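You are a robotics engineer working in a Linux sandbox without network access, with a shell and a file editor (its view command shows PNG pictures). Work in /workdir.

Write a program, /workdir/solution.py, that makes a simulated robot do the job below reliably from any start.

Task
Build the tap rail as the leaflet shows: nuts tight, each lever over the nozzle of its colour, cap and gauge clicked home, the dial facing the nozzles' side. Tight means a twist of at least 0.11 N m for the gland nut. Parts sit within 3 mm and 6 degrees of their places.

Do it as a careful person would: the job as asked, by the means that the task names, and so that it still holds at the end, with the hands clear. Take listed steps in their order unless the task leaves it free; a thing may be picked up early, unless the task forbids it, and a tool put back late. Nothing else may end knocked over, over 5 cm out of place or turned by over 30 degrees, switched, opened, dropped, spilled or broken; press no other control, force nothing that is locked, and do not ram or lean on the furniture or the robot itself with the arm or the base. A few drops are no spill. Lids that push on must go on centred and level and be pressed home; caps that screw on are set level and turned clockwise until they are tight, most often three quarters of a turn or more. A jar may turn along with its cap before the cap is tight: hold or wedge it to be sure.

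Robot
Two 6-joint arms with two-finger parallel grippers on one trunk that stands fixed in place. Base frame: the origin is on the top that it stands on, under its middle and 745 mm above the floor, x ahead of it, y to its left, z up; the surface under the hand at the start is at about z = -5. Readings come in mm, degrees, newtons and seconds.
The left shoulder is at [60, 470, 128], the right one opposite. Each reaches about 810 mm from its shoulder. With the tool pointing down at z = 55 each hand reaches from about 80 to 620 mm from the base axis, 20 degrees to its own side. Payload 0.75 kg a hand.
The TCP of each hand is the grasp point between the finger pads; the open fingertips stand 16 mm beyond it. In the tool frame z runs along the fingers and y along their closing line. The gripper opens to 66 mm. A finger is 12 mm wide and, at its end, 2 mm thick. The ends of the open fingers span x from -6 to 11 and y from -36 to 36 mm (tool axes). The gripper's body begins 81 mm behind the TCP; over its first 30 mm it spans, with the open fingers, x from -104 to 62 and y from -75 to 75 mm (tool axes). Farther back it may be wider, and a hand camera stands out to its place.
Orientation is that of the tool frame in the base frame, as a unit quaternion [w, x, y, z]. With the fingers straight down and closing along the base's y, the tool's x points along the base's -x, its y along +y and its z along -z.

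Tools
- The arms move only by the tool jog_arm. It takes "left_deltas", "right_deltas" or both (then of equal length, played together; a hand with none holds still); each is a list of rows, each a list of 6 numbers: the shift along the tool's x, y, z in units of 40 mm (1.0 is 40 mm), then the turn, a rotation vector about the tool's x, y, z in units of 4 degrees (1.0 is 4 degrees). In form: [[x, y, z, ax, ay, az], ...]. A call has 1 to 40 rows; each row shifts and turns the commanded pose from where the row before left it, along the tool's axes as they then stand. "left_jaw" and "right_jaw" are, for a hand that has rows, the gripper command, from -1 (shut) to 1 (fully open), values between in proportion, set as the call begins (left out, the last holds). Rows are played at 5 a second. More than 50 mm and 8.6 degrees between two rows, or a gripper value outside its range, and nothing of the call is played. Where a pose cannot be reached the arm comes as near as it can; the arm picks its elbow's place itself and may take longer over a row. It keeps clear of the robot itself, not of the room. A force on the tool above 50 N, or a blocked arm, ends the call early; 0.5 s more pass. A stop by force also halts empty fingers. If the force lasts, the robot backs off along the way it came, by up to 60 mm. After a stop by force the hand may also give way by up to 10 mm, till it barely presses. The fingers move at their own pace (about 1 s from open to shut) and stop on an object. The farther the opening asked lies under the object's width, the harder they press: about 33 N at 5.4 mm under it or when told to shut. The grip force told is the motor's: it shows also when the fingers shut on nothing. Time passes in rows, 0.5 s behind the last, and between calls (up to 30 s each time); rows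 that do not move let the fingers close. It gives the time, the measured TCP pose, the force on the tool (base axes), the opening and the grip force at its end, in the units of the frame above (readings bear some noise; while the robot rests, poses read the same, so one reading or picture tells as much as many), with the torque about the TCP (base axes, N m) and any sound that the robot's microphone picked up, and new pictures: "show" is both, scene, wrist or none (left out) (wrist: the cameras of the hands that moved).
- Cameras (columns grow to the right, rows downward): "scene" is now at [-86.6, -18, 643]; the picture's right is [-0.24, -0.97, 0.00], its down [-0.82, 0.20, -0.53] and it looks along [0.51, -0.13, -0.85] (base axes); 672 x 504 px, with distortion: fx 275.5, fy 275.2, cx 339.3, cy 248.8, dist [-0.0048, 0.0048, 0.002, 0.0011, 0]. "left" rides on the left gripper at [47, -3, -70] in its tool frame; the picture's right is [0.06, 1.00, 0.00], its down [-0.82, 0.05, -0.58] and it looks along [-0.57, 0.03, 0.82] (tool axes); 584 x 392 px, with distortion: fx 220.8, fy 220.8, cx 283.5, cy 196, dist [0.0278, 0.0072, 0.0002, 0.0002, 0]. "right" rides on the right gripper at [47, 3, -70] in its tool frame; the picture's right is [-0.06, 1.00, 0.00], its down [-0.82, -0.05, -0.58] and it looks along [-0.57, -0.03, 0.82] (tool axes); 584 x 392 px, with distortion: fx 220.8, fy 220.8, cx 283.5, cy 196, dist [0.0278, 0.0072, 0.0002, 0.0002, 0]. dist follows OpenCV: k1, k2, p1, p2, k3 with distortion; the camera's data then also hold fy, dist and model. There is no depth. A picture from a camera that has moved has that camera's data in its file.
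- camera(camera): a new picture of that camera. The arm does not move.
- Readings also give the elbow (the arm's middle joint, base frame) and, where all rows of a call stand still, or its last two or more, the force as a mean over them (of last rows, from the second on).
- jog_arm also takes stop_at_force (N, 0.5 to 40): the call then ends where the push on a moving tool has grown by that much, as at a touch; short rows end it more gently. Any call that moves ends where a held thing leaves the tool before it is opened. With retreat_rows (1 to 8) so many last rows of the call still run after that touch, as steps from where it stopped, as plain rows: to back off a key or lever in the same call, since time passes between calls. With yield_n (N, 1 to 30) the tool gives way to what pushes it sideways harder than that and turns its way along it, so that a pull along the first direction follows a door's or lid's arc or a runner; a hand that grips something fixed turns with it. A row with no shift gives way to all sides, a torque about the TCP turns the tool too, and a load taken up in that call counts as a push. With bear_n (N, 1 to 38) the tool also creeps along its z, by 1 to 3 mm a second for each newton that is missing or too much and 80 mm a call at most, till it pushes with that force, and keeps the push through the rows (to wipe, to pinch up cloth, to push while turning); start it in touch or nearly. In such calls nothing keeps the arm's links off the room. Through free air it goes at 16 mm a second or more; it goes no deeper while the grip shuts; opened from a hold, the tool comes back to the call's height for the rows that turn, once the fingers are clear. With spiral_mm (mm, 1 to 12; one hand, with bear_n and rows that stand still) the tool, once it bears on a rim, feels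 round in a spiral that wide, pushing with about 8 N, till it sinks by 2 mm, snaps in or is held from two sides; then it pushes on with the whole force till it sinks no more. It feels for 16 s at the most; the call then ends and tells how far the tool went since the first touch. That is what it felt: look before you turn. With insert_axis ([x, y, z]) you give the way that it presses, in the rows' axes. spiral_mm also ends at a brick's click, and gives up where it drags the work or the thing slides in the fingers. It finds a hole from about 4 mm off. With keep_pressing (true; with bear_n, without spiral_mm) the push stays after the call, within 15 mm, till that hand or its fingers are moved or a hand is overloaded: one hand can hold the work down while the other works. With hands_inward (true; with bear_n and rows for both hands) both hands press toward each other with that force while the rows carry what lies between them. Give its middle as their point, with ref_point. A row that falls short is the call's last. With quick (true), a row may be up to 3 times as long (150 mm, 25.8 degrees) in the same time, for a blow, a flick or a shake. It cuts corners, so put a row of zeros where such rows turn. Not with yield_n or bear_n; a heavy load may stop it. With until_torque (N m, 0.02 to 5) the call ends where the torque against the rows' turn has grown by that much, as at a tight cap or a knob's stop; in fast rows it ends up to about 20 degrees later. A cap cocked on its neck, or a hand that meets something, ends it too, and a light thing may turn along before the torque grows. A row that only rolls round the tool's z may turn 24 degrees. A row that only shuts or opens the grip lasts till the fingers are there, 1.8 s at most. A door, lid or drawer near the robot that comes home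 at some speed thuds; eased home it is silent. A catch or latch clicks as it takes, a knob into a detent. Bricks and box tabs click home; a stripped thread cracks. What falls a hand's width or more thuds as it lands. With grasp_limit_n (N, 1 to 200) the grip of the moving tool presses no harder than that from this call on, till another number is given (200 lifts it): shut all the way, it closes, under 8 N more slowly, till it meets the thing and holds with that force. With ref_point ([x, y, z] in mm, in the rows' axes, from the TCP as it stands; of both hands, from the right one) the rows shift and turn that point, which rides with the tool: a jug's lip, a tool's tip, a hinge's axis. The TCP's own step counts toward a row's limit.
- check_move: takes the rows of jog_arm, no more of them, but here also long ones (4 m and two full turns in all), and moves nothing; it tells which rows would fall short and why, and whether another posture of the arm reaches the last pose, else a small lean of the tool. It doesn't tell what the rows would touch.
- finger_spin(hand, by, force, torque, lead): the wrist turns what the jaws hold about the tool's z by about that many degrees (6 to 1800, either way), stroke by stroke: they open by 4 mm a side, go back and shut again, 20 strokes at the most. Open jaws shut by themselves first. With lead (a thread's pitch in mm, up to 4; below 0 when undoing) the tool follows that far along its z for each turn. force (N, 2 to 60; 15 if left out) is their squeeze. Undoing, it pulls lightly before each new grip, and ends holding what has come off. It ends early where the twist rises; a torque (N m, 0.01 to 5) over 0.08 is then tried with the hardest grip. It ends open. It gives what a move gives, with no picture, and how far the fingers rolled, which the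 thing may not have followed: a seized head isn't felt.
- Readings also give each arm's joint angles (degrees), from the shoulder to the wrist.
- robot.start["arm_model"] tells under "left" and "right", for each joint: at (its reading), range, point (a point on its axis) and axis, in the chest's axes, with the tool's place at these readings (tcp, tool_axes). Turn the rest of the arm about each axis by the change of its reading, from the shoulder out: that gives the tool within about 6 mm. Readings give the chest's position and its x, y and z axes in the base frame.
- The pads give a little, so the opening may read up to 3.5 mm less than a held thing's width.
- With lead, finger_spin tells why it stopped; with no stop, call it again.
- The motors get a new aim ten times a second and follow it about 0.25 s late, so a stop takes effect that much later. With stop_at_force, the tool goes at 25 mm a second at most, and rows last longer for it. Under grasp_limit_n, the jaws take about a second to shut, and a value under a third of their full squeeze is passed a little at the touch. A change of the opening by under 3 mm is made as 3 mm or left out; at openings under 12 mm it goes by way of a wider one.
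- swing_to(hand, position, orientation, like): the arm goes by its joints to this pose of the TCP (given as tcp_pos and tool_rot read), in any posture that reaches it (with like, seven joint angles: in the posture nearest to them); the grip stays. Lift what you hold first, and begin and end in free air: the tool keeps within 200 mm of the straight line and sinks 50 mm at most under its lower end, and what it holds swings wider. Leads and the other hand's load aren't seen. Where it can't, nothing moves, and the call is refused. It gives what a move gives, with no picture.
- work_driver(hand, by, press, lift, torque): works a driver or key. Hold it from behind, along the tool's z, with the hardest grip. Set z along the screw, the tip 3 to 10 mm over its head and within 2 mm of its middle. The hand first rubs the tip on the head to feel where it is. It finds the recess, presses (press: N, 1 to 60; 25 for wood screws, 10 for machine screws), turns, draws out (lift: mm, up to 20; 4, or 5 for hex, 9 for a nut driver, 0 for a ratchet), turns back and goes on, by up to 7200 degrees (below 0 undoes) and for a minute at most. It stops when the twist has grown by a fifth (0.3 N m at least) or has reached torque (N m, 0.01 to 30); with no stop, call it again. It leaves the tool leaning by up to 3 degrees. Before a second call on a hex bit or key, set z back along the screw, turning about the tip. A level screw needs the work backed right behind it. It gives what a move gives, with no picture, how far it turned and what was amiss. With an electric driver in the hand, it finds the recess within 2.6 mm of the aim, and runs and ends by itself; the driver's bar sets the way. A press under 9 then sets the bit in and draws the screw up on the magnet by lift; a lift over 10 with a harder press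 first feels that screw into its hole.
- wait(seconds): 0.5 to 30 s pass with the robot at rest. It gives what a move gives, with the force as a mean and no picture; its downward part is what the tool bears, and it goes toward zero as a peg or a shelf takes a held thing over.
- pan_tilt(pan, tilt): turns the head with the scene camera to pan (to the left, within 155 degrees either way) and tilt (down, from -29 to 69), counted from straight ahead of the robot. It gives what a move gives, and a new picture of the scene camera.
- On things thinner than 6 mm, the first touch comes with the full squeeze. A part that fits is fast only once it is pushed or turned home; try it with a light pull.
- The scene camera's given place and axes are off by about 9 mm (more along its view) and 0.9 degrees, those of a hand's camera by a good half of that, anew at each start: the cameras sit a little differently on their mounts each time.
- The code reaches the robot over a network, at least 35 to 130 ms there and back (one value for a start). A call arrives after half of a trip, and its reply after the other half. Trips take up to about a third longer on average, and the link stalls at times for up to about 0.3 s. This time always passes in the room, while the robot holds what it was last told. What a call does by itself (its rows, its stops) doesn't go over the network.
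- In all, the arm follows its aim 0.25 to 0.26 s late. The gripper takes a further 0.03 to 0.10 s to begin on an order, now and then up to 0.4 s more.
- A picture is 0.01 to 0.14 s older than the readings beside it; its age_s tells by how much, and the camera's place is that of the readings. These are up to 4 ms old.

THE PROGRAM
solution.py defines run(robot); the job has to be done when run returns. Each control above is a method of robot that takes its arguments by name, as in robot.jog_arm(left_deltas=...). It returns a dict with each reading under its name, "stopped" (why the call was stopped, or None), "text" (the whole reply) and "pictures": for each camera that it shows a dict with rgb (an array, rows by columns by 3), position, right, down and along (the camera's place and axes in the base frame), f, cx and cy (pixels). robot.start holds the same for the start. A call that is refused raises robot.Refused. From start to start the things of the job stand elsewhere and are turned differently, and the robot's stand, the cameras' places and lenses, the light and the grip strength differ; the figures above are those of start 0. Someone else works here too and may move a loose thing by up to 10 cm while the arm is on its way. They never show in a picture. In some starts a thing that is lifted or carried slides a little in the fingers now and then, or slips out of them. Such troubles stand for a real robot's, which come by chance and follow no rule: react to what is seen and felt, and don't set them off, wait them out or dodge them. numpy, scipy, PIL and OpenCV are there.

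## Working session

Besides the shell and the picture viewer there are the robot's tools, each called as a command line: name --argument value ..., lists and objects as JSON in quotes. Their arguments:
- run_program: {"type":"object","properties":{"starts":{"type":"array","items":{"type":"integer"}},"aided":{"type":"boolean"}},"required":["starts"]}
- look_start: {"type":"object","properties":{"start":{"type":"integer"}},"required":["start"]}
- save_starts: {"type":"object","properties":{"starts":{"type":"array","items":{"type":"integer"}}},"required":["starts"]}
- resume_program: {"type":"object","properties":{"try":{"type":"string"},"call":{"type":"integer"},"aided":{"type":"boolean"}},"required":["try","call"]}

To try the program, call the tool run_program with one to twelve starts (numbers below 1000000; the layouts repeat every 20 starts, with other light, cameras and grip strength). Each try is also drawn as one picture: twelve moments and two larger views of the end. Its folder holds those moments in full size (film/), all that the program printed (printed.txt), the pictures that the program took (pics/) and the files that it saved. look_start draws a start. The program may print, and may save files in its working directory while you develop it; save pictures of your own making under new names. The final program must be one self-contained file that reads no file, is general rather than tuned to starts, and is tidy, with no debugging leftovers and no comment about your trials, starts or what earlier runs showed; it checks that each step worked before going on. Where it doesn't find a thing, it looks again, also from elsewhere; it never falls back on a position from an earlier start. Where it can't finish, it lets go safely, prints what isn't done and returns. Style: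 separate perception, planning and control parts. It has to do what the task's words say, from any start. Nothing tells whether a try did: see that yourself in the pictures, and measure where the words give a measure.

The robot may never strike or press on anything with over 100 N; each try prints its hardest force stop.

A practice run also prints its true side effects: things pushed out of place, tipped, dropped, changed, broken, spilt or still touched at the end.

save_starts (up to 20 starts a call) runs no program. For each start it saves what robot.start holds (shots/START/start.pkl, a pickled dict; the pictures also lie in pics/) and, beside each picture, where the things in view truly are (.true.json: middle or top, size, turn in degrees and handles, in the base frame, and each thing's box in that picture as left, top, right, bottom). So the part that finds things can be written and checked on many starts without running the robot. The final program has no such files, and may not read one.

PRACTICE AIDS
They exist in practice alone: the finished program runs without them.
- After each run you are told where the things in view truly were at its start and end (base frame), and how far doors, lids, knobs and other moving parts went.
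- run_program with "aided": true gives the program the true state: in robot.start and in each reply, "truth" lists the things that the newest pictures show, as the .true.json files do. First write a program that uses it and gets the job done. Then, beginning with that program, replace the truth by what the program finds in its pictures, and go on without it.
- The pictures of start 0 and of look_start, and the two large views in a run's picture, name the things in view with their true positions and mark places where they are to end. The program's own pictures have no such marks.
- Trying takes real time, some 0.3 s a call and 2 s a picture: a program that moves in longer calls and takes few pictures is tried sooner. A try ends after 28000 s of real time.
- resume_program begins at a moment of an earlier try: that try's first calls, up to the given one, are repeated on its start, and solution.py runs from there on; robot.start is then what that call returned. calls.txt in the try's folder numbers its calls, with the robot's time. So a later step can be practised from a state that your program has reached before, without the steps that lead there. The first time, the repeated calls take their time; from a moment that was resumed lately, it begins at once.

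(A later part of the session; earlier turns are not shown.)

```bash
            if attempt in (0, 1, 4, 8, 12):
                view = arm.view(arm.slide(offset @ target @ inverse(part.grasp), 8, rest=1, show="wrist"))
                target = self.take_aim(arm, seat, yaw, view)
            arm.slide(offset @ target @ inverse(part.grasp), 6)
            arm.steer(0.3 * seat.play, part.grasp[:3, 3], 5)
            height = self.lower(arm, shift(0, 0, -depth - 4) @ offset @ target, depth + 4)
            if height < depth - 6:
                part.seat = seat
                return target
        raise Setback(f"the {part.kind.name} doesn't go into its seat")

    def rotate(self, arm, centre, angle):
        """Turns the tool about the upright through a point."""
        tool = arm.linkage.tool(arm.goal)
        tools = [pose(centre, rotation(Z * share * angle)) @ pose(-centre) @ tool for share in np.linspace(0, 1, 16)[1:]]
        arm.follow(arm.linkage.joints(np.array(tools)), 20)

    def square(self, arm, target):
        """Turns the load in its seat till it heads like the target or one of its twins."""
        arm.relax()
        for _ in range(3):
            turns = [difference(target, arm.tool @ arm.load.grasp @ twin)[3:] for twin in arm.load.kind.twins]
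            angle = min(turns, key=np.linalg.norm)[2]
            if abs(angle) < 0.5:
                break
            self.rotate(arm, target[:3, 3], angle)

    def leave(self, arm):
        """Lets go of the load in its seat and looks how it sits."""
        part = arm.load
        view = arm.view(self.withdraw(arm, part.hold.width + 12, show="wrist"))
        self.inspect(part, view)

    def inspect(self, part, view):
        yaw = part.seat.error(part)[5]
        part.pose = part.seat.pose(yaw)
        self.locate(part, view, 3)
        dbg("sits", part.kind.name, part.seat.error(part))

    def align(self, part):
        """Takes hold of a seated part and turns it to head as it should."""
        planner, holds = self.crew.planner(part), [hold for hold in part.kind.holds if not hold.rough]
        target = part.pose @ pose(matrix=rotation(part.pose[2, :3] * -part.seat.error(part)[5]))
        move = planner.move(part.pose, [target], holds, most_roll=140)
        if move is None:
            raise Setback(f"the {part.kind.name} can't be turned")
        arm, seen = self.grasp(part, move)
        self.square(arm, seen @ inverse(part.pose) @ part.seat.pose())
        self.leave(arm)

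    def bear_down(self, arm, most):
        """Pushes straight down, harder and harder, till a click is heard."""
        clicks = self.crew.link.clicks
        for force in range(5, most + 1, 4):
            arm.follow([arm.goal], 5, push=np.r_[-force * Z, 0, 0, 0])
            dbg_arm(f"press {force}", arm)
            if self.crew.link.clicks > clicks or np.linalg.norm(arm.force) > 42:
                break

    def press(self, part):
        """Presses on a seated part's top with the shut fingers."""
        top = (0, 0, part.shape.points[:, 2].max())
        move = self.crew.planner(part).move(part.pose, [part.pose], [Hold(top, None, 0, (-3,))], most_roll=30)
        if move is None:
            raise Setback(f"the {part.kind.name} can't be pressed")
        arm, _ = self.reach(part, move._replace(opening=0))
        arm.slide(shift(0, 0, -5) @ arm.linkage.tool(arm.goal), 4)
        self.bear_down(arm, 45)
        arm.follow([arm.goal], 10)
        arm.slide(shift(0, 0, 12) @ arm.linkage.tool(arm.goal))
        self.inspect(part, arm.view(self.withdraw(arm, 50, show="wrist")))

    def screw_down(self, nut):
        """Turns a nut clockwise, stroke by stroke, till the wrist feels it tight."""
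        arm, rolls = self.wrench(nut)
        grip = pose((0, 0, 10), DOWN)

        def posture(place, roll):
            return np.r_[arm.linkage.joints(level(place, place[2, 3]) @ grip)[:5], roll]

        view = self.crew.look_from(arm, shift(0, 0, 45) @ arm.linkage.tool(posture(nut.pose, rolls[0])), 50)
        place = self.sight_base(self.bench.rail, view) @ nut.seat.pose()
        for _ in range(math.ceil(1800 / (rolls[1] - rolls[0]))):
            arm.follow([posture(place, rolls[0])], arm.STEADY if arm.goal[5] < rolls[0] + 5 else 3 * arm.BRISK)
            arm.steer(0.6, 10 * Z, 3)
            arm.grip(0)
            nut.fast = self.stroke(arm, rolls[1])
            arm.grip(50)
            if nut.fast:
                break
            place = shift(0, 0, -THREAD_PITCH * (rolls[1] - rolls[0]) / 360) @ place
        self.withdraw(arm, 50)
        if not nut.fast:
            raise Setback("the gland nut doesn't get tight")
        nut.pose = level(nut.seat.pose(), self.bench.table + NUT_DOWN)

    def wrench(self, nut):
        """The arm that can roll its hand farthest about a seated nut, and its first and last roll."""
        options = []
        for arm in self.crew.arms.values():
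            space = Space(arm.linkage, self.crew.obstacles(arm, nut), 50)
            joints = arm.linkage.joints(nut.seat.pose() @ pose((0, 0, 10), DOWN))
            high = arm.linkage.joints(nut.seat.pose() @ pose((0, 0, 10 + STANDOFF), DOWN))
            margin = min(arm.linkage.margin(np.r_[each[:5], 0]) for each in (joints, high))
            free = [space.gap(np.r_[joints[:5], roll]) > 7 for roll in range(-160, 161, 10)]
            for is_free, run in itertools.groupby(range(-160, 161, 10), lambda roll: free[roll // 10 + 16]):
                first, *_, last = 2 * list(run)
                if is_free and margin > 0 and last - first >= 60:
                    options.append((last - first + 6 * min(margin, 30), arm.side, first, last))
        if not options:
            raise Setback("no hand can turn the gland nut")
        _, side, first, last = max(options)
        return self.crew.arms[side], (first, last)

    def stroke(self, arm, last):
        """Rolls the hand on to the last roll, or till the nut is tight; tells whether it is."""
        arm.follow([np.r_[arm.goal[:5], last]], 25, until_torque=0.12)
        dbg_arm("stroke", arm)
        while arm.twist < TIGHT and arm.goal[5] < last + 5 and (arm.twist > 0.08 or arm.goal[5] < last - 1):
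            arm.follow([arm.goal + [0, 0, 0, 0, 0, 2.5]])
            dbg_arm("more", arm)
        tight = arm.twist >= TIGHT
        if tight:
            arm.relax()
        return tight

    def put_away(self, arm):
        """Sets the load down wherever the arm can, so that it can be taken up afresh."""
        part, planner = arm.load, self.crew.planner(arm.load)
        part.seat = None
        arm.slide(shift(0, 0, 30) @ arm.linkage.tool(arm.goal))
        for stages, holder in planner.stages(part.middle):
            target = None if holder or not stages else planner.best_target(arm.side, part, stages, LIFT)
            if target is not None:
                return self.put(arm, target)
        spot = min(planner.free_spots(part.middle), key=lambda spot: distance(spot, arm.linkage.shoulder))
        return self.put(arm, part.kind.standing(arm.tool @ part.grasp, spot))
EOF
cat > src/90_job.py <<'EOF'


# ----------------------------------------------------------------------------
# The job.
# ----------------------------------------------------------------------------

Step = collections.namedtuple("Step", "name seat under")


def leaflet_steps(rail, levers):
    """The steps in the leaflet's order; each names the step whose part must be in place under its own."""
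    plugs = [Step(f"taper plug {k + 1}", Seat(PLUG, rail, x, 0, BOSS_TOP, 29, 2.0), None) for k, x in enumerate(BOSSES)]
    nuts = [Step(f"gland nut {k + 1}, tight", Seat(NUT, rail, x, 0, 75.3, 49, 1.5), plugs[k]) for k, x in enumerate(BOSSES)]
    handles = [Step(kind.name, Seat(kind, rail, x, 0, 83.5, 72, 0.9), nut) for kind, x, nut in zip(levers, BOSSES, nuts)]
    return plugs + nuts + handles + [Step("blanking cap, clicked home", Seat(CAP, rail, SPIGOT, 0, SPIGOT_TOP, 34, 1.0), None),
                                     Step("pressure gauge, clicked home", Seat(GAUGE, rail, SOCKET, 0, SOCKET_TOP, 30, 1.0), None)]


class Job:
    """Builds the tap rail step by step, and checks each step before it goes on."""

    SETBACKS = 6

    def __init__(self, robot):
        self.crew = Crew(robot)
        self.lookout, self.handler = Lookout(self.crew), None
        self.steps, self.done = [], []

    def prepare(self):
        for arm in self.crew.arms.values():
            arm.take_over()
            self.crew.park(arm)
        self.lookout.look_with_head()
        views = []
        for side in "right", "left":
            views += self.lookout.calibrate(self.crew.arms[side])
            self.lookout.survey_board(self.crew.arms[side])
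        arm, rail = self.crew.arms["left"], self.crew.bench.rail
        views = [anchored(view.seen_from(arm.calibration.camera(view.joints)), Shape().add(RAIL, rail.pose))
                 for view in views[-4:]]
        self.steps, self.handler = leaflet_steps(rail, nozzle_colours(views, rail)), Handler(self.crew)

    def part_in(self, seat):
        return next((part for part in self.crew.bench.parts if part.seat is seat), None)

    def headings(self, step):
        """The yaws in which the step's part may go in, and the cost of each."""
        kind = step.seat.kind
        if kind in LEVERS:
            plug = self.part_in(step.under.under.seat)
            return [plug.seat.error(plug)[5]], [0.0]
        angles = range(0, 360, 10 if kind is PLUG else 15) if kind.round else [0]
        return angles, [2.5 * (kind is PLUG and angle % 180 != 0) for angle in angles]

    def bring(self, step):
        """Makes one move that brings a loose part nearer to the step's seat, or into it."""
        seat, bench = step.seat, self.crew.bench
        if not any(part.kind is seat.kind and part not in bench.seated_on(bench.rail) for part in bench.parts):
            self.lookout.search(seat.kind, self.handler.last_seen.get(seat.kind))
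        angles, extras = self.headings(step)
        twins = seat.kind.twins[:1 if seat.kind.round else 2]
        targets, extras = [seat.pose(angle) @ twin for twin in twins for angle in angles], extras * len(twins)
        loose = [part for part in bench.parts if part.kind is seat.kind and part not in bench.seated_on(bench.rail)]
        plans = [(self.crew.planner(part).first_move(part.pose, targets, seat, extras), part) for part in loose]
        if not any(move for move, _ in plans):
            self.handler.lose(loose[0], "can't be taken as it seems to lie")
        move, part = min((plan for plan in plans if plan[0]), key=lambda plan: plan[0].cost)
        dbg_move(part, move)
        arm = self.handler.pick(part, move)
        if move.seat is None:
            return self.handler.put(arm, move.target)
        if move.target[2, 2] < 0:
            part.grasp = part.grasp @ part.kind.twins[1]
        yaw = heading(move.target[:3, 1]) - heading(move.seat.pose()[:3, 1])
        target = self.handler.insert(arm, move.seat, yaw)
        if move.seat is seat and not seat.kind.round:
            self.handler.square(arm, target @ turn(Z, -yaw))
            if seat.kind is GAUGE:
                self.handler.bear_down(arm, 25)
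        return self.handler.leave(arm)

    def next_action(self, step, clicks):
        """What the step needs next, or None if it is done."""
        part, handler = self.part_in(step.seat), self.handler
        if part is None:
            return lambda: self.bring(step)
        error = step.seat.error(part)
        part.fast |= part.kind in (CAP, GAUGE) and self.crew.link.clicks > clicks
        if part.fast:
            return None
        if part.kind is NUT:
            return lambda: handler.screw_down(part)
        if abs(error[5]) > (8 if part.kind.round else 2):
            return lambda: handler.align(part)
        if part.kind in (CAP, GAUGE) or error[2] > 2.5:
            return lambda: handler.press(part)
        return None

    def recover(self):
        """Gets both hands empty and free after a setback."""
        for arm in self.crew.arms.values():
            self.handler.check_grip(arm)
            if arm.load is not None:
                self.handler.put_away(arm)

    def do(self, step):
        clicks, setbacks = self.crew.link.clicks, 0
        for _ in range(3 * self.SETBACKS):
            try:
                self.recover()
                action = self.next_action(step, clicks)
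                if action is None:
                    return True
                action()
            except Setback as setback:
                print(f"{step.name}: {setback}")
                dbg_setback()
                setbacks += 1
                if setbacks == self.SETBACKS:
                    break
        return False

    def build(self):
        for step in self.steps:
            if step not in self.done and (step.under is None or step.under in self.done):
                dbg_checkpoint(self, step.name)
                if self.do(step):
                    self.done.append(step)

    def finish(self):
        if self.crew.busy is not None:
            self.crew.park(self.crew.busy)
        undone = [step.name for step in self.steps if step not in self.done]
        print("Not done: " + "; ".join(undone) if undone else "The tap rail is built.")


def run(robot):
    job = Job(robot)
    job.prepare()
    job.build()
    job.finish()
EOF
python - <<'EOF'
p='/workdir/src/25_models.py'; s=open(p).read()
s=s.replace("BOARD_TOP = 10.0\n","BOARD_TOP = 10.0\nTHREAD_PITCH, NUT_DOWN, TIGHT = 1.0, 46.0, 0.27\n")
open(p,'w').write(s)
EOF
cat > dev/dbg.py <<'EOF'


import pickle, time, os, traceback
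np.set_printoptions(suppress=True,linewidth=200,precision=1)
class LogBot:
    def __init__(s,robot):
        s._r=robot; s.start=robot.start; s.Refused=robot.Refused; s.n=0; s.last=robot.start; s.truth=robot.start.get('truth',[]); s.pics={}; s.notes=[]; s.t0=time.time()
    def __getattr__(s,name):
        if name.startswith('__'): raise AttributeError(name)
        f=getattr(s._r,name)
        def g(**k):
            s.n+=1; r=f(**k); s.last=r
            if r.get('pictures'): s.truth=r.get('truth',[])
            x=[l for l in r['text'].split('\n') if l.strip() and not l.startswith(('t:','left_','right_','chest','head','truth','left joints','right joints'))]
            if x and name!='camera': dbg('  !',name,' | '.join(x)[:300])
            return r
        return g
def dump(o,path):
    named={id(v):k for k,v in globals().items() if (isinstance(v,type) and v.__module__ in(Shape.__module__,Fit.__module__)) or type(v).__name__ in('Shape','Kind')}
    named.update({id(v):f'LEVERS[{i}]' for i,v in enumerate(LEVERS)}); named[id(BOT)]='BOT'
    class P(pickle.Pickler):
        def persistent_id(s,x): return named.get(id(x))
    with open(path,'wb') as f: P(f,4).dump(o)
def load(path):
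    class U(pickle.Unpickler):
        def persistent_load(s,k): return eval(k)
    return U(open(path,'rb')).load()
def fmt(x):
    if isinstance(x,(float,np.floating)): return f'{x:.2f}'
    if isinstance(x,np.ndarray) and x.ndim==1: return '['+' '.join(f'{v:.1f}' for v in x)+']'
    if isinstance(x,(list,tuple)): return '('+' '.join(map(fmt,x))+')'
    return str(x)
BOT=None
def dbg(*a):
    if BOT: print(BOT.n,' '.join(map(fmt,a)),flush=True)
def keep(view):
    k=id(view.rgb)
    if k not in BOT.pics: BOT.pics[k]=(view.rgb,dict(rgb=cv2.imencode('.webp',view.rgb,[cv2.IMWRITE_WEBP_QUALITY,101])[1],f=view.focal[0],fy=view.focal[1],cx=view.centre[0],cy=view.centre[1],dist=view.distortion,covered=np.packbits(view.covered)))
    return k,view.pose
def truth_near(p,name):
    ts=[t for t in BOT.truth if name.split()[0] in t['name']]
    if not ts: return ''
    t=min(ts,key=lambda t:distance(t['centre'],p)); return f"T{fmt(np.array(t['centre'])-p)} yaw{t['yaw']:.0f} tilt{t['tilt']}"
def dbg_part(label,part,view,found):
    old=part.grasp if label=='in hand' else part.pose
    BOT.notes.append((BOT.n,label,part.shape,keep(view),found.pose,old,copy.copy(part)))
    w=found.pose if label!='in hand' else [a for a in JOB.crew.arms.values() if a.load is part][0].tool@found.pose
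    dbg(label,part.kind.name,'q',found.quality,round(found.merit),difference(found.pose,old) if label!='found' else found.pose[:3,3],f'yaw{heading(w[:3,0]):.0f} tilt{angle_between(w[:3,2],Z):.0f}',truth_near(apply(w,part.kind.middle),part.kind.name))
def dbg_fit(label,shape,view,found,old):
    BOT.notes.append((BOT.n,label,shape,keep(view),found.pose,old,None)); d=difference(found.pose,old)
    if found.support<.7 or np.abs(d).max()>2: dbg(label,'s',found.support,round(found.length),d)
def dbg_arm(label,arm):
    dbg(label,'err',difference(arm.tool,arm.linkage.tool(arm.goal)),'F',arm.force,'T',arm.twist,'w',arm.opening,'roll',round(arm.joints[5]))
def dbg_step(arm,target,wanted):
    dbg('   low',float(wanted),difference(arm.tool@arm.load.grasp,target)[:3],'Fz',arm.force[2])
def dbg_move(part,m):
    t=lambda T:round(angle_between((T@m.tool)[:3,2],-Z))
    dbg('MOVE',part.kind.name,part.middle,m.side,'hold',m.hold.point,'tilts',t(part.pose),t(m.target),'open',m.opening,'to',m.target[:3,3],'seat' if m.seat else 'table','cost',m.cost,f'cpu {time.process_time():.0f}')
def dbg_setback():
    dbg('SETBACK',' < '.join(f'{f.name}' for f in traceback.extract_tb(__import__('sys').exc_info()[2])[::-1]))
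def flush():
    if BOT.notes: dump((BOT.notes,{k:v[1] for k,v in BOT.pics.items()}),f'notes{BOT.n:04d}.pkl'); BOT.notes=[]; BOT.pics={}
def dbg_checkpoint(job,label):
    for a in job.crew.arms.values():
        if a.last_view is not None: a.last_view=copy.copy(a.last_view); a.last_view.edge_maps={}; a.last_view.image=a.last_view.rgb=None
    flush(); dump((BOT.n,job),f'ck{BOT.n}.pkl'); dbg('=====',label,f'real {time.time()-BOT.t0:.0f} cpu {time.process_time():.0f} sim {BOT.last.get("t")}')
    if STOP and STOP in label: raise SystemExit
def verdict():
    r=BOT.pan_tilt(pan=0,tilt=60); T=r.get('truth') or []
    rail=[t for t in T if t['name']=='tap rail']
    if not rail: return
    R=pose(rail[0]['centre'][:2]+[rail[0]['foot_top_z'][0]],rotation(Z*rail[0]['yaw']))
    for t in T:
        if 'rail' not in t['name']: print('END',t['name'],fmt(apply(inverse(R),t['centre'])),'yaw',wrap(t['yaw']-rail[0]['yaw']),'tilt',t['tilt'])
RESUME=None; STOP=None
real_run=run
class Job(Job):
    def __init__(s,robot):
        global JOB; JOB=s; super().__init__(robot)
def run(robot):
    global BOT,JOB
    BOT=LogBot(robot)
    try:
        if RESUME:
            BOT.n,JOB=load(RESUME); JOB.crew.link.reading=robot.start; JOB.build(); JOB.finish()
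        else: real_run(BOT)
        verdict(); dbg('total',f'real {time.time()-BOT.t0:.0f} cpu {time.process_time():.0f}')
    except SystemExit: pass
    finally: flush()
EOF
sh dev/build.sh dbg.py; cat dev/d2.txt | cut -c1-200 | tail -16
```

```text
2352 solution.py
== 0_start4 52s n=11 197 174 147 105 27x 23x 210 103 92 61 60 59 27 q [((0.64), 244), ((0.72), 196)]
  TILT blue tap lever 0 19
== 0_start1 57s n=11 164 140 119 104 48x 42x 135 89 65 64 58 47 31 14x 13x q [((0.64), 169), ((0.72), 311)]
  TILT blanking cap 0 5
== 0_start6 59s n=11 194 121 111 94 23x 18x 128 115 110 106 80 56 43 18x 16x q [((0.56), 255), ((0.68), 166)]
== _start10 64s n=11 218 152 89 74 14x 10x 111 111 96 72 62 55 49 14x 9x q [((0.67), 151), ((0.67), 239)]
board turned [0.37, 0.63, 0.37, 0.73]
== _start13 49s n=11 165 139 118 87 19x 19x 119 118 118 106 54 53 51 q [((0.69), 276), ((0.73), 240)]
== _start11 60s n=11 241 137 112 108 12x 11x 111 107 105 101 100 55 37 21x 18x q [((0.68), 170), ((0.72), 247)]
```

```bash
cd /workdir && wc -l src/*.py dev/dbg.py && cat dev/build.sh && cat src/00_head.py src/10_geometry.py src/20_shape.py src/25_models.py; pgrep -af python
```

```text
     9 src/00_head.py
    82 src/10_geometry.py
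   127 src/20_shape.py
   159 src/25_models.py
   105 src/27_kinds.py
   102 src/30_linkage.py
   257 src/40_view.py
   112 src/45_survey.py
    82 src/50_bench.py
   200 src/55_parts.py
    72 src/60_paths.py
   165 src/65_grips.py
   163 src/70_arm.py
   208 src/80_crew.py
   279 src/85_hands.py
   141 src/90_job.py
    89 dev/dbg.py
  2352 total
#!/bin/sh
# build.sh [extra dev files]
cd /workdir; cat src/*.py > solution.py
for f in "$@"; do cat dev/$f >> solution.py; done
python -c "import ast;ast.parse(open('/workdir/solution.py').read())" && wc -l solution.py
import collections
import copy
import itertools
import math

import cv2
import numpy as np
from scipy.spatial import cKDTree
from scipy.spatial.transform import Rotation
# ----------------------------------------------------------------------------
# Geometry. Lengths are in mm, angles in degrees, poses are 4 x 4 matrices.
# ----------------------------------------------------------------------------

X, Y, Z = np.eye(3)


def unit(v):
    v = np.asarray(v, float)
    return v / np.maximum(np.linalg.norm(v, axis=-1, keepdims=True), 1e-12)


def rotation(vector):
    """Rotation matrix of a rotation vector in degrees."""
    return cv2.Rodrigues(np.radians(np.asarray(vector, float)))[0]


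def rotation_vector(matrix):
    return Rotation.from_matrix(matrix[:3, :3]).as_rotvec(degrees=True)


def pose(position=(0, 0, 0), matrix=None):
    result = np.eye(4)
    result[:3, 3] = position
    if matrix is not None:
        result[:3, :3] = matrix
    return result


def shift(x, y, z):
    return pose((x, y, z))


def turn(axis, angle):
    return pose(matrix=rotation(np.asarray(axis, float) * angle))


def inverse(p):
    return pose(-p[:3, :3].T @ p[:3, 3], p[:3, :3].T)


def apply(p, points):
    return np.asarray(points, float) @ p[:3, :3].T + p[:3, 3]


def nudge(p, step):
    """The pose shifted by step[:3] and turned about its own origin by step[3:]."""
    return pose(p[:3, 3] + step[:3], rotation(step[3:]) @ p[:3, :3])


def difference(p, reference):
    """The step that nudges reference onto p."""
    return np.r_[p[:3, 3] - reference[:3, 3], rotation_vector(p[:3, :3] @ reference[:3, :3].T)]


def angle_between(a, b):
    return math.degrees(math.acos(float(np.clip(unit(a) @ unit(b), -1, 1))))


def alignment(a, b):
    """The smallest rotation that takes direction a to direction b."""
    axis = np.cross(a, b)
    if np.linalg.norm(axis) < 1e-9:
        axis = np.cross(a, X if abs(unit(a)[0]) < 0.9 else Y)
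    return rotation(unit(axis) * angle_between(a, b))


def heading(direction):
    return math.degrees(math.atan2(direction[1], direction[0]))


def wrap(angle, period=360.0):
    return (angle + period / 2) % period - period / 2


def distance(a, b):
    return float(np.linalg.norm(np.asarray(a, float) - np.asarray(b, float)))


def level(p, z=0.0):
    """The upright pose at height z with the same place and heading."""
    return pose((*p[:2, 3], z), rotation(Z * heading(p[:3, 0])))


class Shape:
    """A rigid thing made of frusta and boxes, with the edges that a camera sees of it.

    An edge is a row of points, each with its step along the edge and a polarity:
    1 where the left of the edge, seen from outside, is the darker side, 0 where
    that isn't known.
    """

    def __init__(self):
        self.points, self.steps = np.zeros((0, 3)), np.zeros((0, 3))
        self.polarity = np.zeros(0)
        self.cone_frames, self.cones = np.zeros((0, 4, 4)), np.zeros((0, 5))
        self.box_frames, self.boxes = np.zeros((0, 4, 4)), np.zeros((0, 3))

    def edge(self, points, steps, polarity=0):
        self.points = np.vstack([self.points, points])
        self.steps = np.vstack([self.steps, steps])
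        self.polarity = np.r_[self.polarity, np.broadcast_to(polarity, len(points))]

    def line(self, a, b, count, polarity=0):
        a, step = np.array(a, float), np.subtract(b, a) / count
        self.edge(a + np.outer(np.arange(count) + 0.5, step), np.tile(step, (count, 1)), polarity)

    def loop(self, corners, counts, polarity=0):
        for a, b, count in zip(corners, np.roll(corners, -1, axis=0), itertools.cycle(counts)):
            if count:
                self.line(a, b, count, polarity)

    def rectangle(self, low, high, z, counts, polarity=0):
        (x0, y0), (x1, y1) = low, high
        self.loop([(x0, y0, z), (x1, y0, z), (x1, y1, z), (x0, y1, z)], counts, polarity)

    def ring(self, radius, z, count, polarity=0, frame=np.eye(4)):
        t = (np.arange(count) + 0.5) * 2 * np.pi / count
        points = np.c_[radius * np.cos(t), radius * np.sin(t), np.full(count, z)]
        steps = np.c_[-np.sin(t), np.cos(t), 0 * t] * 2 * np.pi * radius / count
        self.edge(apply(frame, points), steps @ frame[:3, :3].T, polarity)

    def cone(self, r0, z0, r1, z1, count=0, frame=np.eye(4)):
        """A frustum about the frame's z, with count points on each side of its silhouette."""
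        self.cone_frames = np.vstack([self.cone_frames, [frame]])
        self.cones = np.vstack([self.cones, [r0, z0, r1, z1, count]])

    def box(self, low, high, frame=np.eye(4)):
        middle = frame @ pose(np.add(low, high) / 2)
        self.box_frames = np.vstack([self.box_frames, [middle]])
        self.boxes = np.vstack([self.boxes, np.subtract(high, low) / 2])

    def add(self, other, frame=np.eye(4), edges=True):
        if edges:
            self.edge(apply(frame, other.points), other.steps @ frame[:3, :3].T, other.polarity)
        self.cone_frames = np.vstack([self.cone_frames, frame @ other.cone_frames])
        self.cones = np.vstack([self.cones, other.cones * [1, 1, 1, 1, edges]])
        self.box_frames = np.vstack([self.box_frames, frame @ other.box_frames])
        self.boxes = np.vstack([self.boxes, other.boxes])
        return self

    def near(self, point, reach):
        """The solids and edges that come within reach of a point."""
        close, result = np.linalg.norm(self.points - point, axis=1) < reach, Shape()
        result.edge(self.points[close], self.steps[close], self.polarity[close])
        close = self._distances(point)[:, 0] < reach
        boxes, cones = close[:len(self.boxes)], close[len(self.boxes):]
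        result.box_frames, result.boxes = self.box_frames[boxes], self.boxes[boxes]
        result.cone_frames, result.cones = self.cone_frames[cones], self.cones[cones]
        return result

    def outline(self, eye):
        """Points, steps and polarities of all edges and silhouettes, hidden or not."""
        points, steps = [self.points], [self.steps]
        for frame, (r0, z0, r1, z1, count) in zip(self.cone_frames, self.cones):
            if not count:
                continue
            e = (eye - frame[:3, 3]) @ frame[:3, :3]
            at_eye = r0 + (r1 - r0) * (e[2] - z0) / (z1 - z0)
            spread = math.acos(max(-1, min(1, at_eye / max(math.hypot(e[0], e[1]), 1e-6))))
            for angle in math.atan2(e[1], e[0]) + np.array([spread, -spread]):
                out = np.array([math.cos(angle), math.sin(angle), 0])
                step = ((r1 - r0) * out + (z1 - z0) * Z) / count
                row = r0 * out + z0 * Z + np.outer(np.arange(count) + 0.5, step)
                points.append(apply(frame, row))
                steps.append(np.tile(frame[:3, :3] @ step, (int(count), 1)))
        points = np.vstack(points)
        polarity = np.r_[self.polarity, np.zeros(len(points) - len(self.polarity))]
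        return points, np.vstack(steps), polarity

    @staticmethod
    def _local(frames, points):
        """The points' x, y and z in each of the frames."""
        axes = frames[:, :3, :3].transpose(2, 0, 1)
        return axes @ np.reshape(points, (-1, 3)).T - (axes * frames[:, :3, 3]).sum(2, keepdims=True)

    def hides(self, points, eye, skin=0.25):
        """Which points the solids, less their skin, hide from the eye."""
        p = self._local(self.box_frames, np.vstack([points, eye]))
        p, d = p[..., :-1], p[..., -1:] - p[..., :-1] + 1e-9
        half = self.boxes.T[..., None] - skin
        a, b = (-half - p) / d, (half - p) / d
        hidden = (np.minimum(a, b).max(0, initial=0) < np.maximum(a, b).min(0, initial=1)).any(0)

        p = self._local(self.cone_frames, np.vstack([points, eye]))
        p, d = p[..., :-1], p[..., -1:] - p[..., :-1] + 1e-9
        r0, z0, r1, z1 = self.cones.T[:4, :, None]
        a, b = (z0 + skin - p[2]) / d[2], (z1 - skin - p[2]) / d[2]
        enter, leave = np.maximum(np.minimum(a, b), 0), np.minimum(np.maximum(a, b), 1)
        slope = (r1 - r0) / (z1 - z0)
        radius, growth = r0 - skin + slope * (p[2] - z0), slope * d[2]
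        a = d[0] ** 2 + d[1] ** 2 - growth ** 2 + 1e-9
        b = p[0] * d[0] + p[1] * d[1] - radius * growth
        c = p[0] ** 2 + p[1] ** 2 - radius ** 2
        t = np.array([enter, np.minimum(np.maximum(-b / a, enter), leave), leave])
        return hidden | (((a * t + 2 * b) * t + c < 0).any(0) & (enter < leave) & (z1 - z0 > 2 * skin)).any(0)

    def _distances(self, points):
        q = np.abs(self._local(self.box_frames, points)) - self.boxes.T[..., None]
        boxes = np.sqrt((np.maximum(q, 0) ** 2).sum(0)) + np.minimum(q.max(0), 0)
        x, y, z = self._local(self.cone_frames, points)
        r0, z0, r1, z1 = self.cones.T[:4, :, None]
        radius = r0 + (r1 - r0) * ((z - z0) / (z1 - z0)).clip(0, 1)
        q = np.array([np.maximum(z0 - z, z - z1), np.sqrt(x * x + y * y) - radius])
        return np.vstack([boxes, np.sqrt((np.maximum(q, 0) ** 2).sum(0)) + np.minimum(q.max(0), 0)])

    def clearance(self, points):
        """Distance of each point from the nearest solid, below zero inside it."""
        return self._distances(points).min(0, initial=1e3)


# ----------------------------------------------------------------------------
# The things of the job. The rail's frame has x from the spigot to the socket,
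# the nozzles toward -y, and its origin under the middle of the plate.
# ----------------------------------------------------------------------------

BOSSES = (-66.0, 0.0, 66.0)
SPIGOT, SOCKET = -120.0, 120.0
BAR_TOP, BOSS_TOP, SPIGOT_TOP, SOCKET_TOP = 28.1, 54.0, 45.0, 44.6
BOARD_TOP = 10.0
THREAD_PITCH, NUT_DOWN, TIGHT = 1.0, 46.0, 0.27

# The holder rings on each parts board: x, y, outer and inner radius, and top.
HOLDERS = {"left": [(x, 70.6, 17.6, 10.3, 26.0) for x in (-65.4, 0, 65.4)], "right": [(0, 60.5, 14.1, 7.0, 25.0)]}


def rail_shape():
    s = Shape()
    s.box((-145.3, -38.3, 0), (145.3, 38.3, 7.2))
    s.rectangle((-145.3, -38.3), (145.3, 38.3), 7.2, [24, 8])
    s.box((-137.3, -14.9, 7.2), (137.3, 14.9, BAR_TOP))
    s.rectangle((-137.3, -14.9), (137.3, 14.9), BAR_TOP, [48, 8])
    for x in BOSSES:
        boss, nozzle = shift(x, 0, 0), shift(x, 0, 19.5) @ turn(X, 90)
        s.cone(15, BAR_TOP, 15, 46.2, 3, boss)
        s.cone(12.6, 46.2, 12.6, BOSS_TOP, 2, boss)
        s.ring(15, BAR_TOP, 20, 0, boss)
        s.ring(15, 46.2, 16, 0, boss)
        s.ring(12.6, BOSS_TOP, 20, 0, boss)
        s.ring(10.75, BOSS_TOP, 28, 1, boss)
        s.cone(8.1, 14.9, 8.1, 21, 1, nozzle)
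        s.ring(8.1, 21, 10, 0, nozzle)
        s.cone(4.5, 21, 4.5, 39.2, 5, nozzle)
    s.cone(4.5, 14.9, 4.5, 39.2, 5, shift(-100, 0, 19.5) @ turn(X, -90))
    spigot, socket = shift(SPIGOT, 0, 0), shift(SOCKET, 0, 0)
    s.cone(10, BAR_TOP, 10, 33, 1, spigot)
    s.cone(6, 33, 6, SPIGOT_TOP, 3, spigot)
    s.ring(10, 33, 20, 0, spigot)
    s.ring(3.2, SPIGOT_TOP, 12, 1, spigot)
    s.cone(11, BAR_TOP, 11, SOCKET_TOP, 4, socket)
    s.ring(11, BAR_TOP, 20, 0, socket)
    s.ring(11, SOCKET_TOP, 20, 0, socket)
    s.ring(6.9, SOCKET_TOP, 18, 1, socket)
    return s


def board_shape(holders):
    """A parts board with its wooden border and its holder rings."""
    s = Shape()
    s.box((-100, -110, 0), (100, 110, BOARD_TOP))
    s.rectangle((-99.7, -109.7), (99.7, 109.7), BOARD_TOP, [24])
    s.rectangle((-93.6, -103.6), (93.6, 103.6), BOARD_TOP, [24], 1)
    for x, y, outer, inner, top in holders:
        s.cone(outer, BOARD_TOP, outer, top, 0, shift(x, y, 0))
        s.ring(outer, top, 24, 0, shift(x, y, 0))
        s.ring(inner, top, 16, 1, shift(x, y, 0))
    return s


def leaflet_shape():
    """The leaflet: a sheet that leans back from its front edge, and the stand behind it."""
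    s, lean = Shape(), turn(X, -27)
    s.box((-210, 0, 0), (210, 85, 297), lean)
    s.box((-210, 90, 0), (210, 193, 170))
    s.loop(apply(lean, [(-210, 0, 0), (210, 0, 0), (210, 0, 297), (-210, 0, 297)]), [30, 20], -1)
    return s


def robot_shape():
    """What stands of the robot on the table: the head's pole and the arms' feet."""
    s = Shape()
    s.cone(62, -10, 62, 25)
    s.cone(40, 25, 40, 650)
    for y in (-470, 470):
        s.box((-140, y - 110, -10), (176, y + 110, 4))
        s.cone(104, 0, 104, 22, 0, shift(60, y, 0))
        s.cone(76, 22, 76, 165, 0, shift(60, y, 0))
    return s


def room_shape():
    """The table under the middle of the work place, and the bounds that the arms stay within."""
    s = Shape()
    s.box((-1000, -1000, -100), (1000, 1000, 0))
    s.box((345, -1000, 0), (1000, 1000, 1000))
    for y in (-1000, 710):
        s.box((-1000, y, 0), (1000, y + 290, 1000))
    return s


def key_shape():
    """The head of a plug's stem: a flat key whose long side runs along y, like the plug's bore."""
    s = Shape()
    s.box((-3.4, -4.65, 44.8), (3.4, 4.65, 55))
    s.rectangle((-3.4, -4.65), (3.4, 4.65), 55, [4, 5])
    for x, y in itertools.product((-3.4, 3.4), (-4.65, 4.65)):
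        s.line((x, y, 44.8), (x, y, 55), 4)
    return s


def plug_shape():
    s = key_shape()
    s.cone(8.6, 0, 10.1, 24, 8)
    s.cone(6, 24, 6, 44.8, 7)
    for radius, z, count in (8.6, 0, 18), (10.1, 24, 24), (6, 24, 10), (6, 44.8, 14):
        s.ring(radius, z, count)
    return s


def nut_shape():
    s = Shape()
    s.cone(18, 0, 18, 12.2, 4)
    s.cone(18, 12.2, 16.65, 14)
    for radius, z, count in (17.9, 0, 32), (18, 12.2, 32), (16.65, 14, 32), (6.55, 14, 20):
        s.ring(radius, z, count)
    s.ring(14, 0, 28, 1, turn(X, 180))
    return s


def cap_shape():
    s = Shape()
    s.cone(11.1, 0, 11.1, 15.6, 6)
    s.cone(11.1, 15.6, 9.7, 18.8)
    s.cone(9.7, 18.8, 3, 20)
    for radius, z, count in (11.1, 0, 24), (11.1, 15.6, 24), (9.7, 18.8, 20):
        s.ring(radius, z, count)
    s.ring(6.6, 0, 18, 1, turn(X, 180))
    return s


def lever_shape():
    """A lever, with its hole about z and its handle toward -y."""
    s = Shape()
    s.box((-9.95, -10, 0), (9.95, 9.8, 14))
    s.box((-6.2, -45.8, 0), (6.2, -10, 14))
    side = [(9.95, 9.8), (9.95, -8.8), (5.85, -15), (6.8, -45.8)]
    plan = side + [(-x, y) for x, y in side[::-1]]
    for z in (0.25, 13.75):
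        s.loop([(x, y, z) for x, y in plan], [7, 3, 10, 5, 10, 3, 7, 7])
    hole = [(-3.85, -5.15, 0), (3.85, -5.15, 0), (3.85, 5.15, 0), (-3.85, 5.15, 0)]
    for frame in shift(0, 0, 14), turn(Y, 180):
        s.loop(apply(frame, hole), [4, 5], 1)
    return s


def gauge_shape():
    """The gauge, with z from the tip of its stem upward and its dial toward -y."""
    s, body = Shape(), shift(0, 0, 51.5) @ turn(X, -90)
    s.cone(23.9, -11, 23.9, 10.5, 5, body)
    s.cone(25.2, -11, 25.2, -9.5, 0, body)
    for radius, z, count in (22.8, -11, 36), (25.2, -11, 44), (23.9, 10.5, 44):
        s.ring(radius, z, count, 0, body)
    s.cone(6.05, 0, 6.05, 15.9, 6)
    s.cone(9.1, 15.9, 9.1, 24, 4)
    s.cone(5, 24, 5, 28)
    for radius, z, count in (6.05, 0, 12), (9.1, 15.9, 16), (9.1, 24, 16):
        s.ring(radius, z, count)
    return s
```

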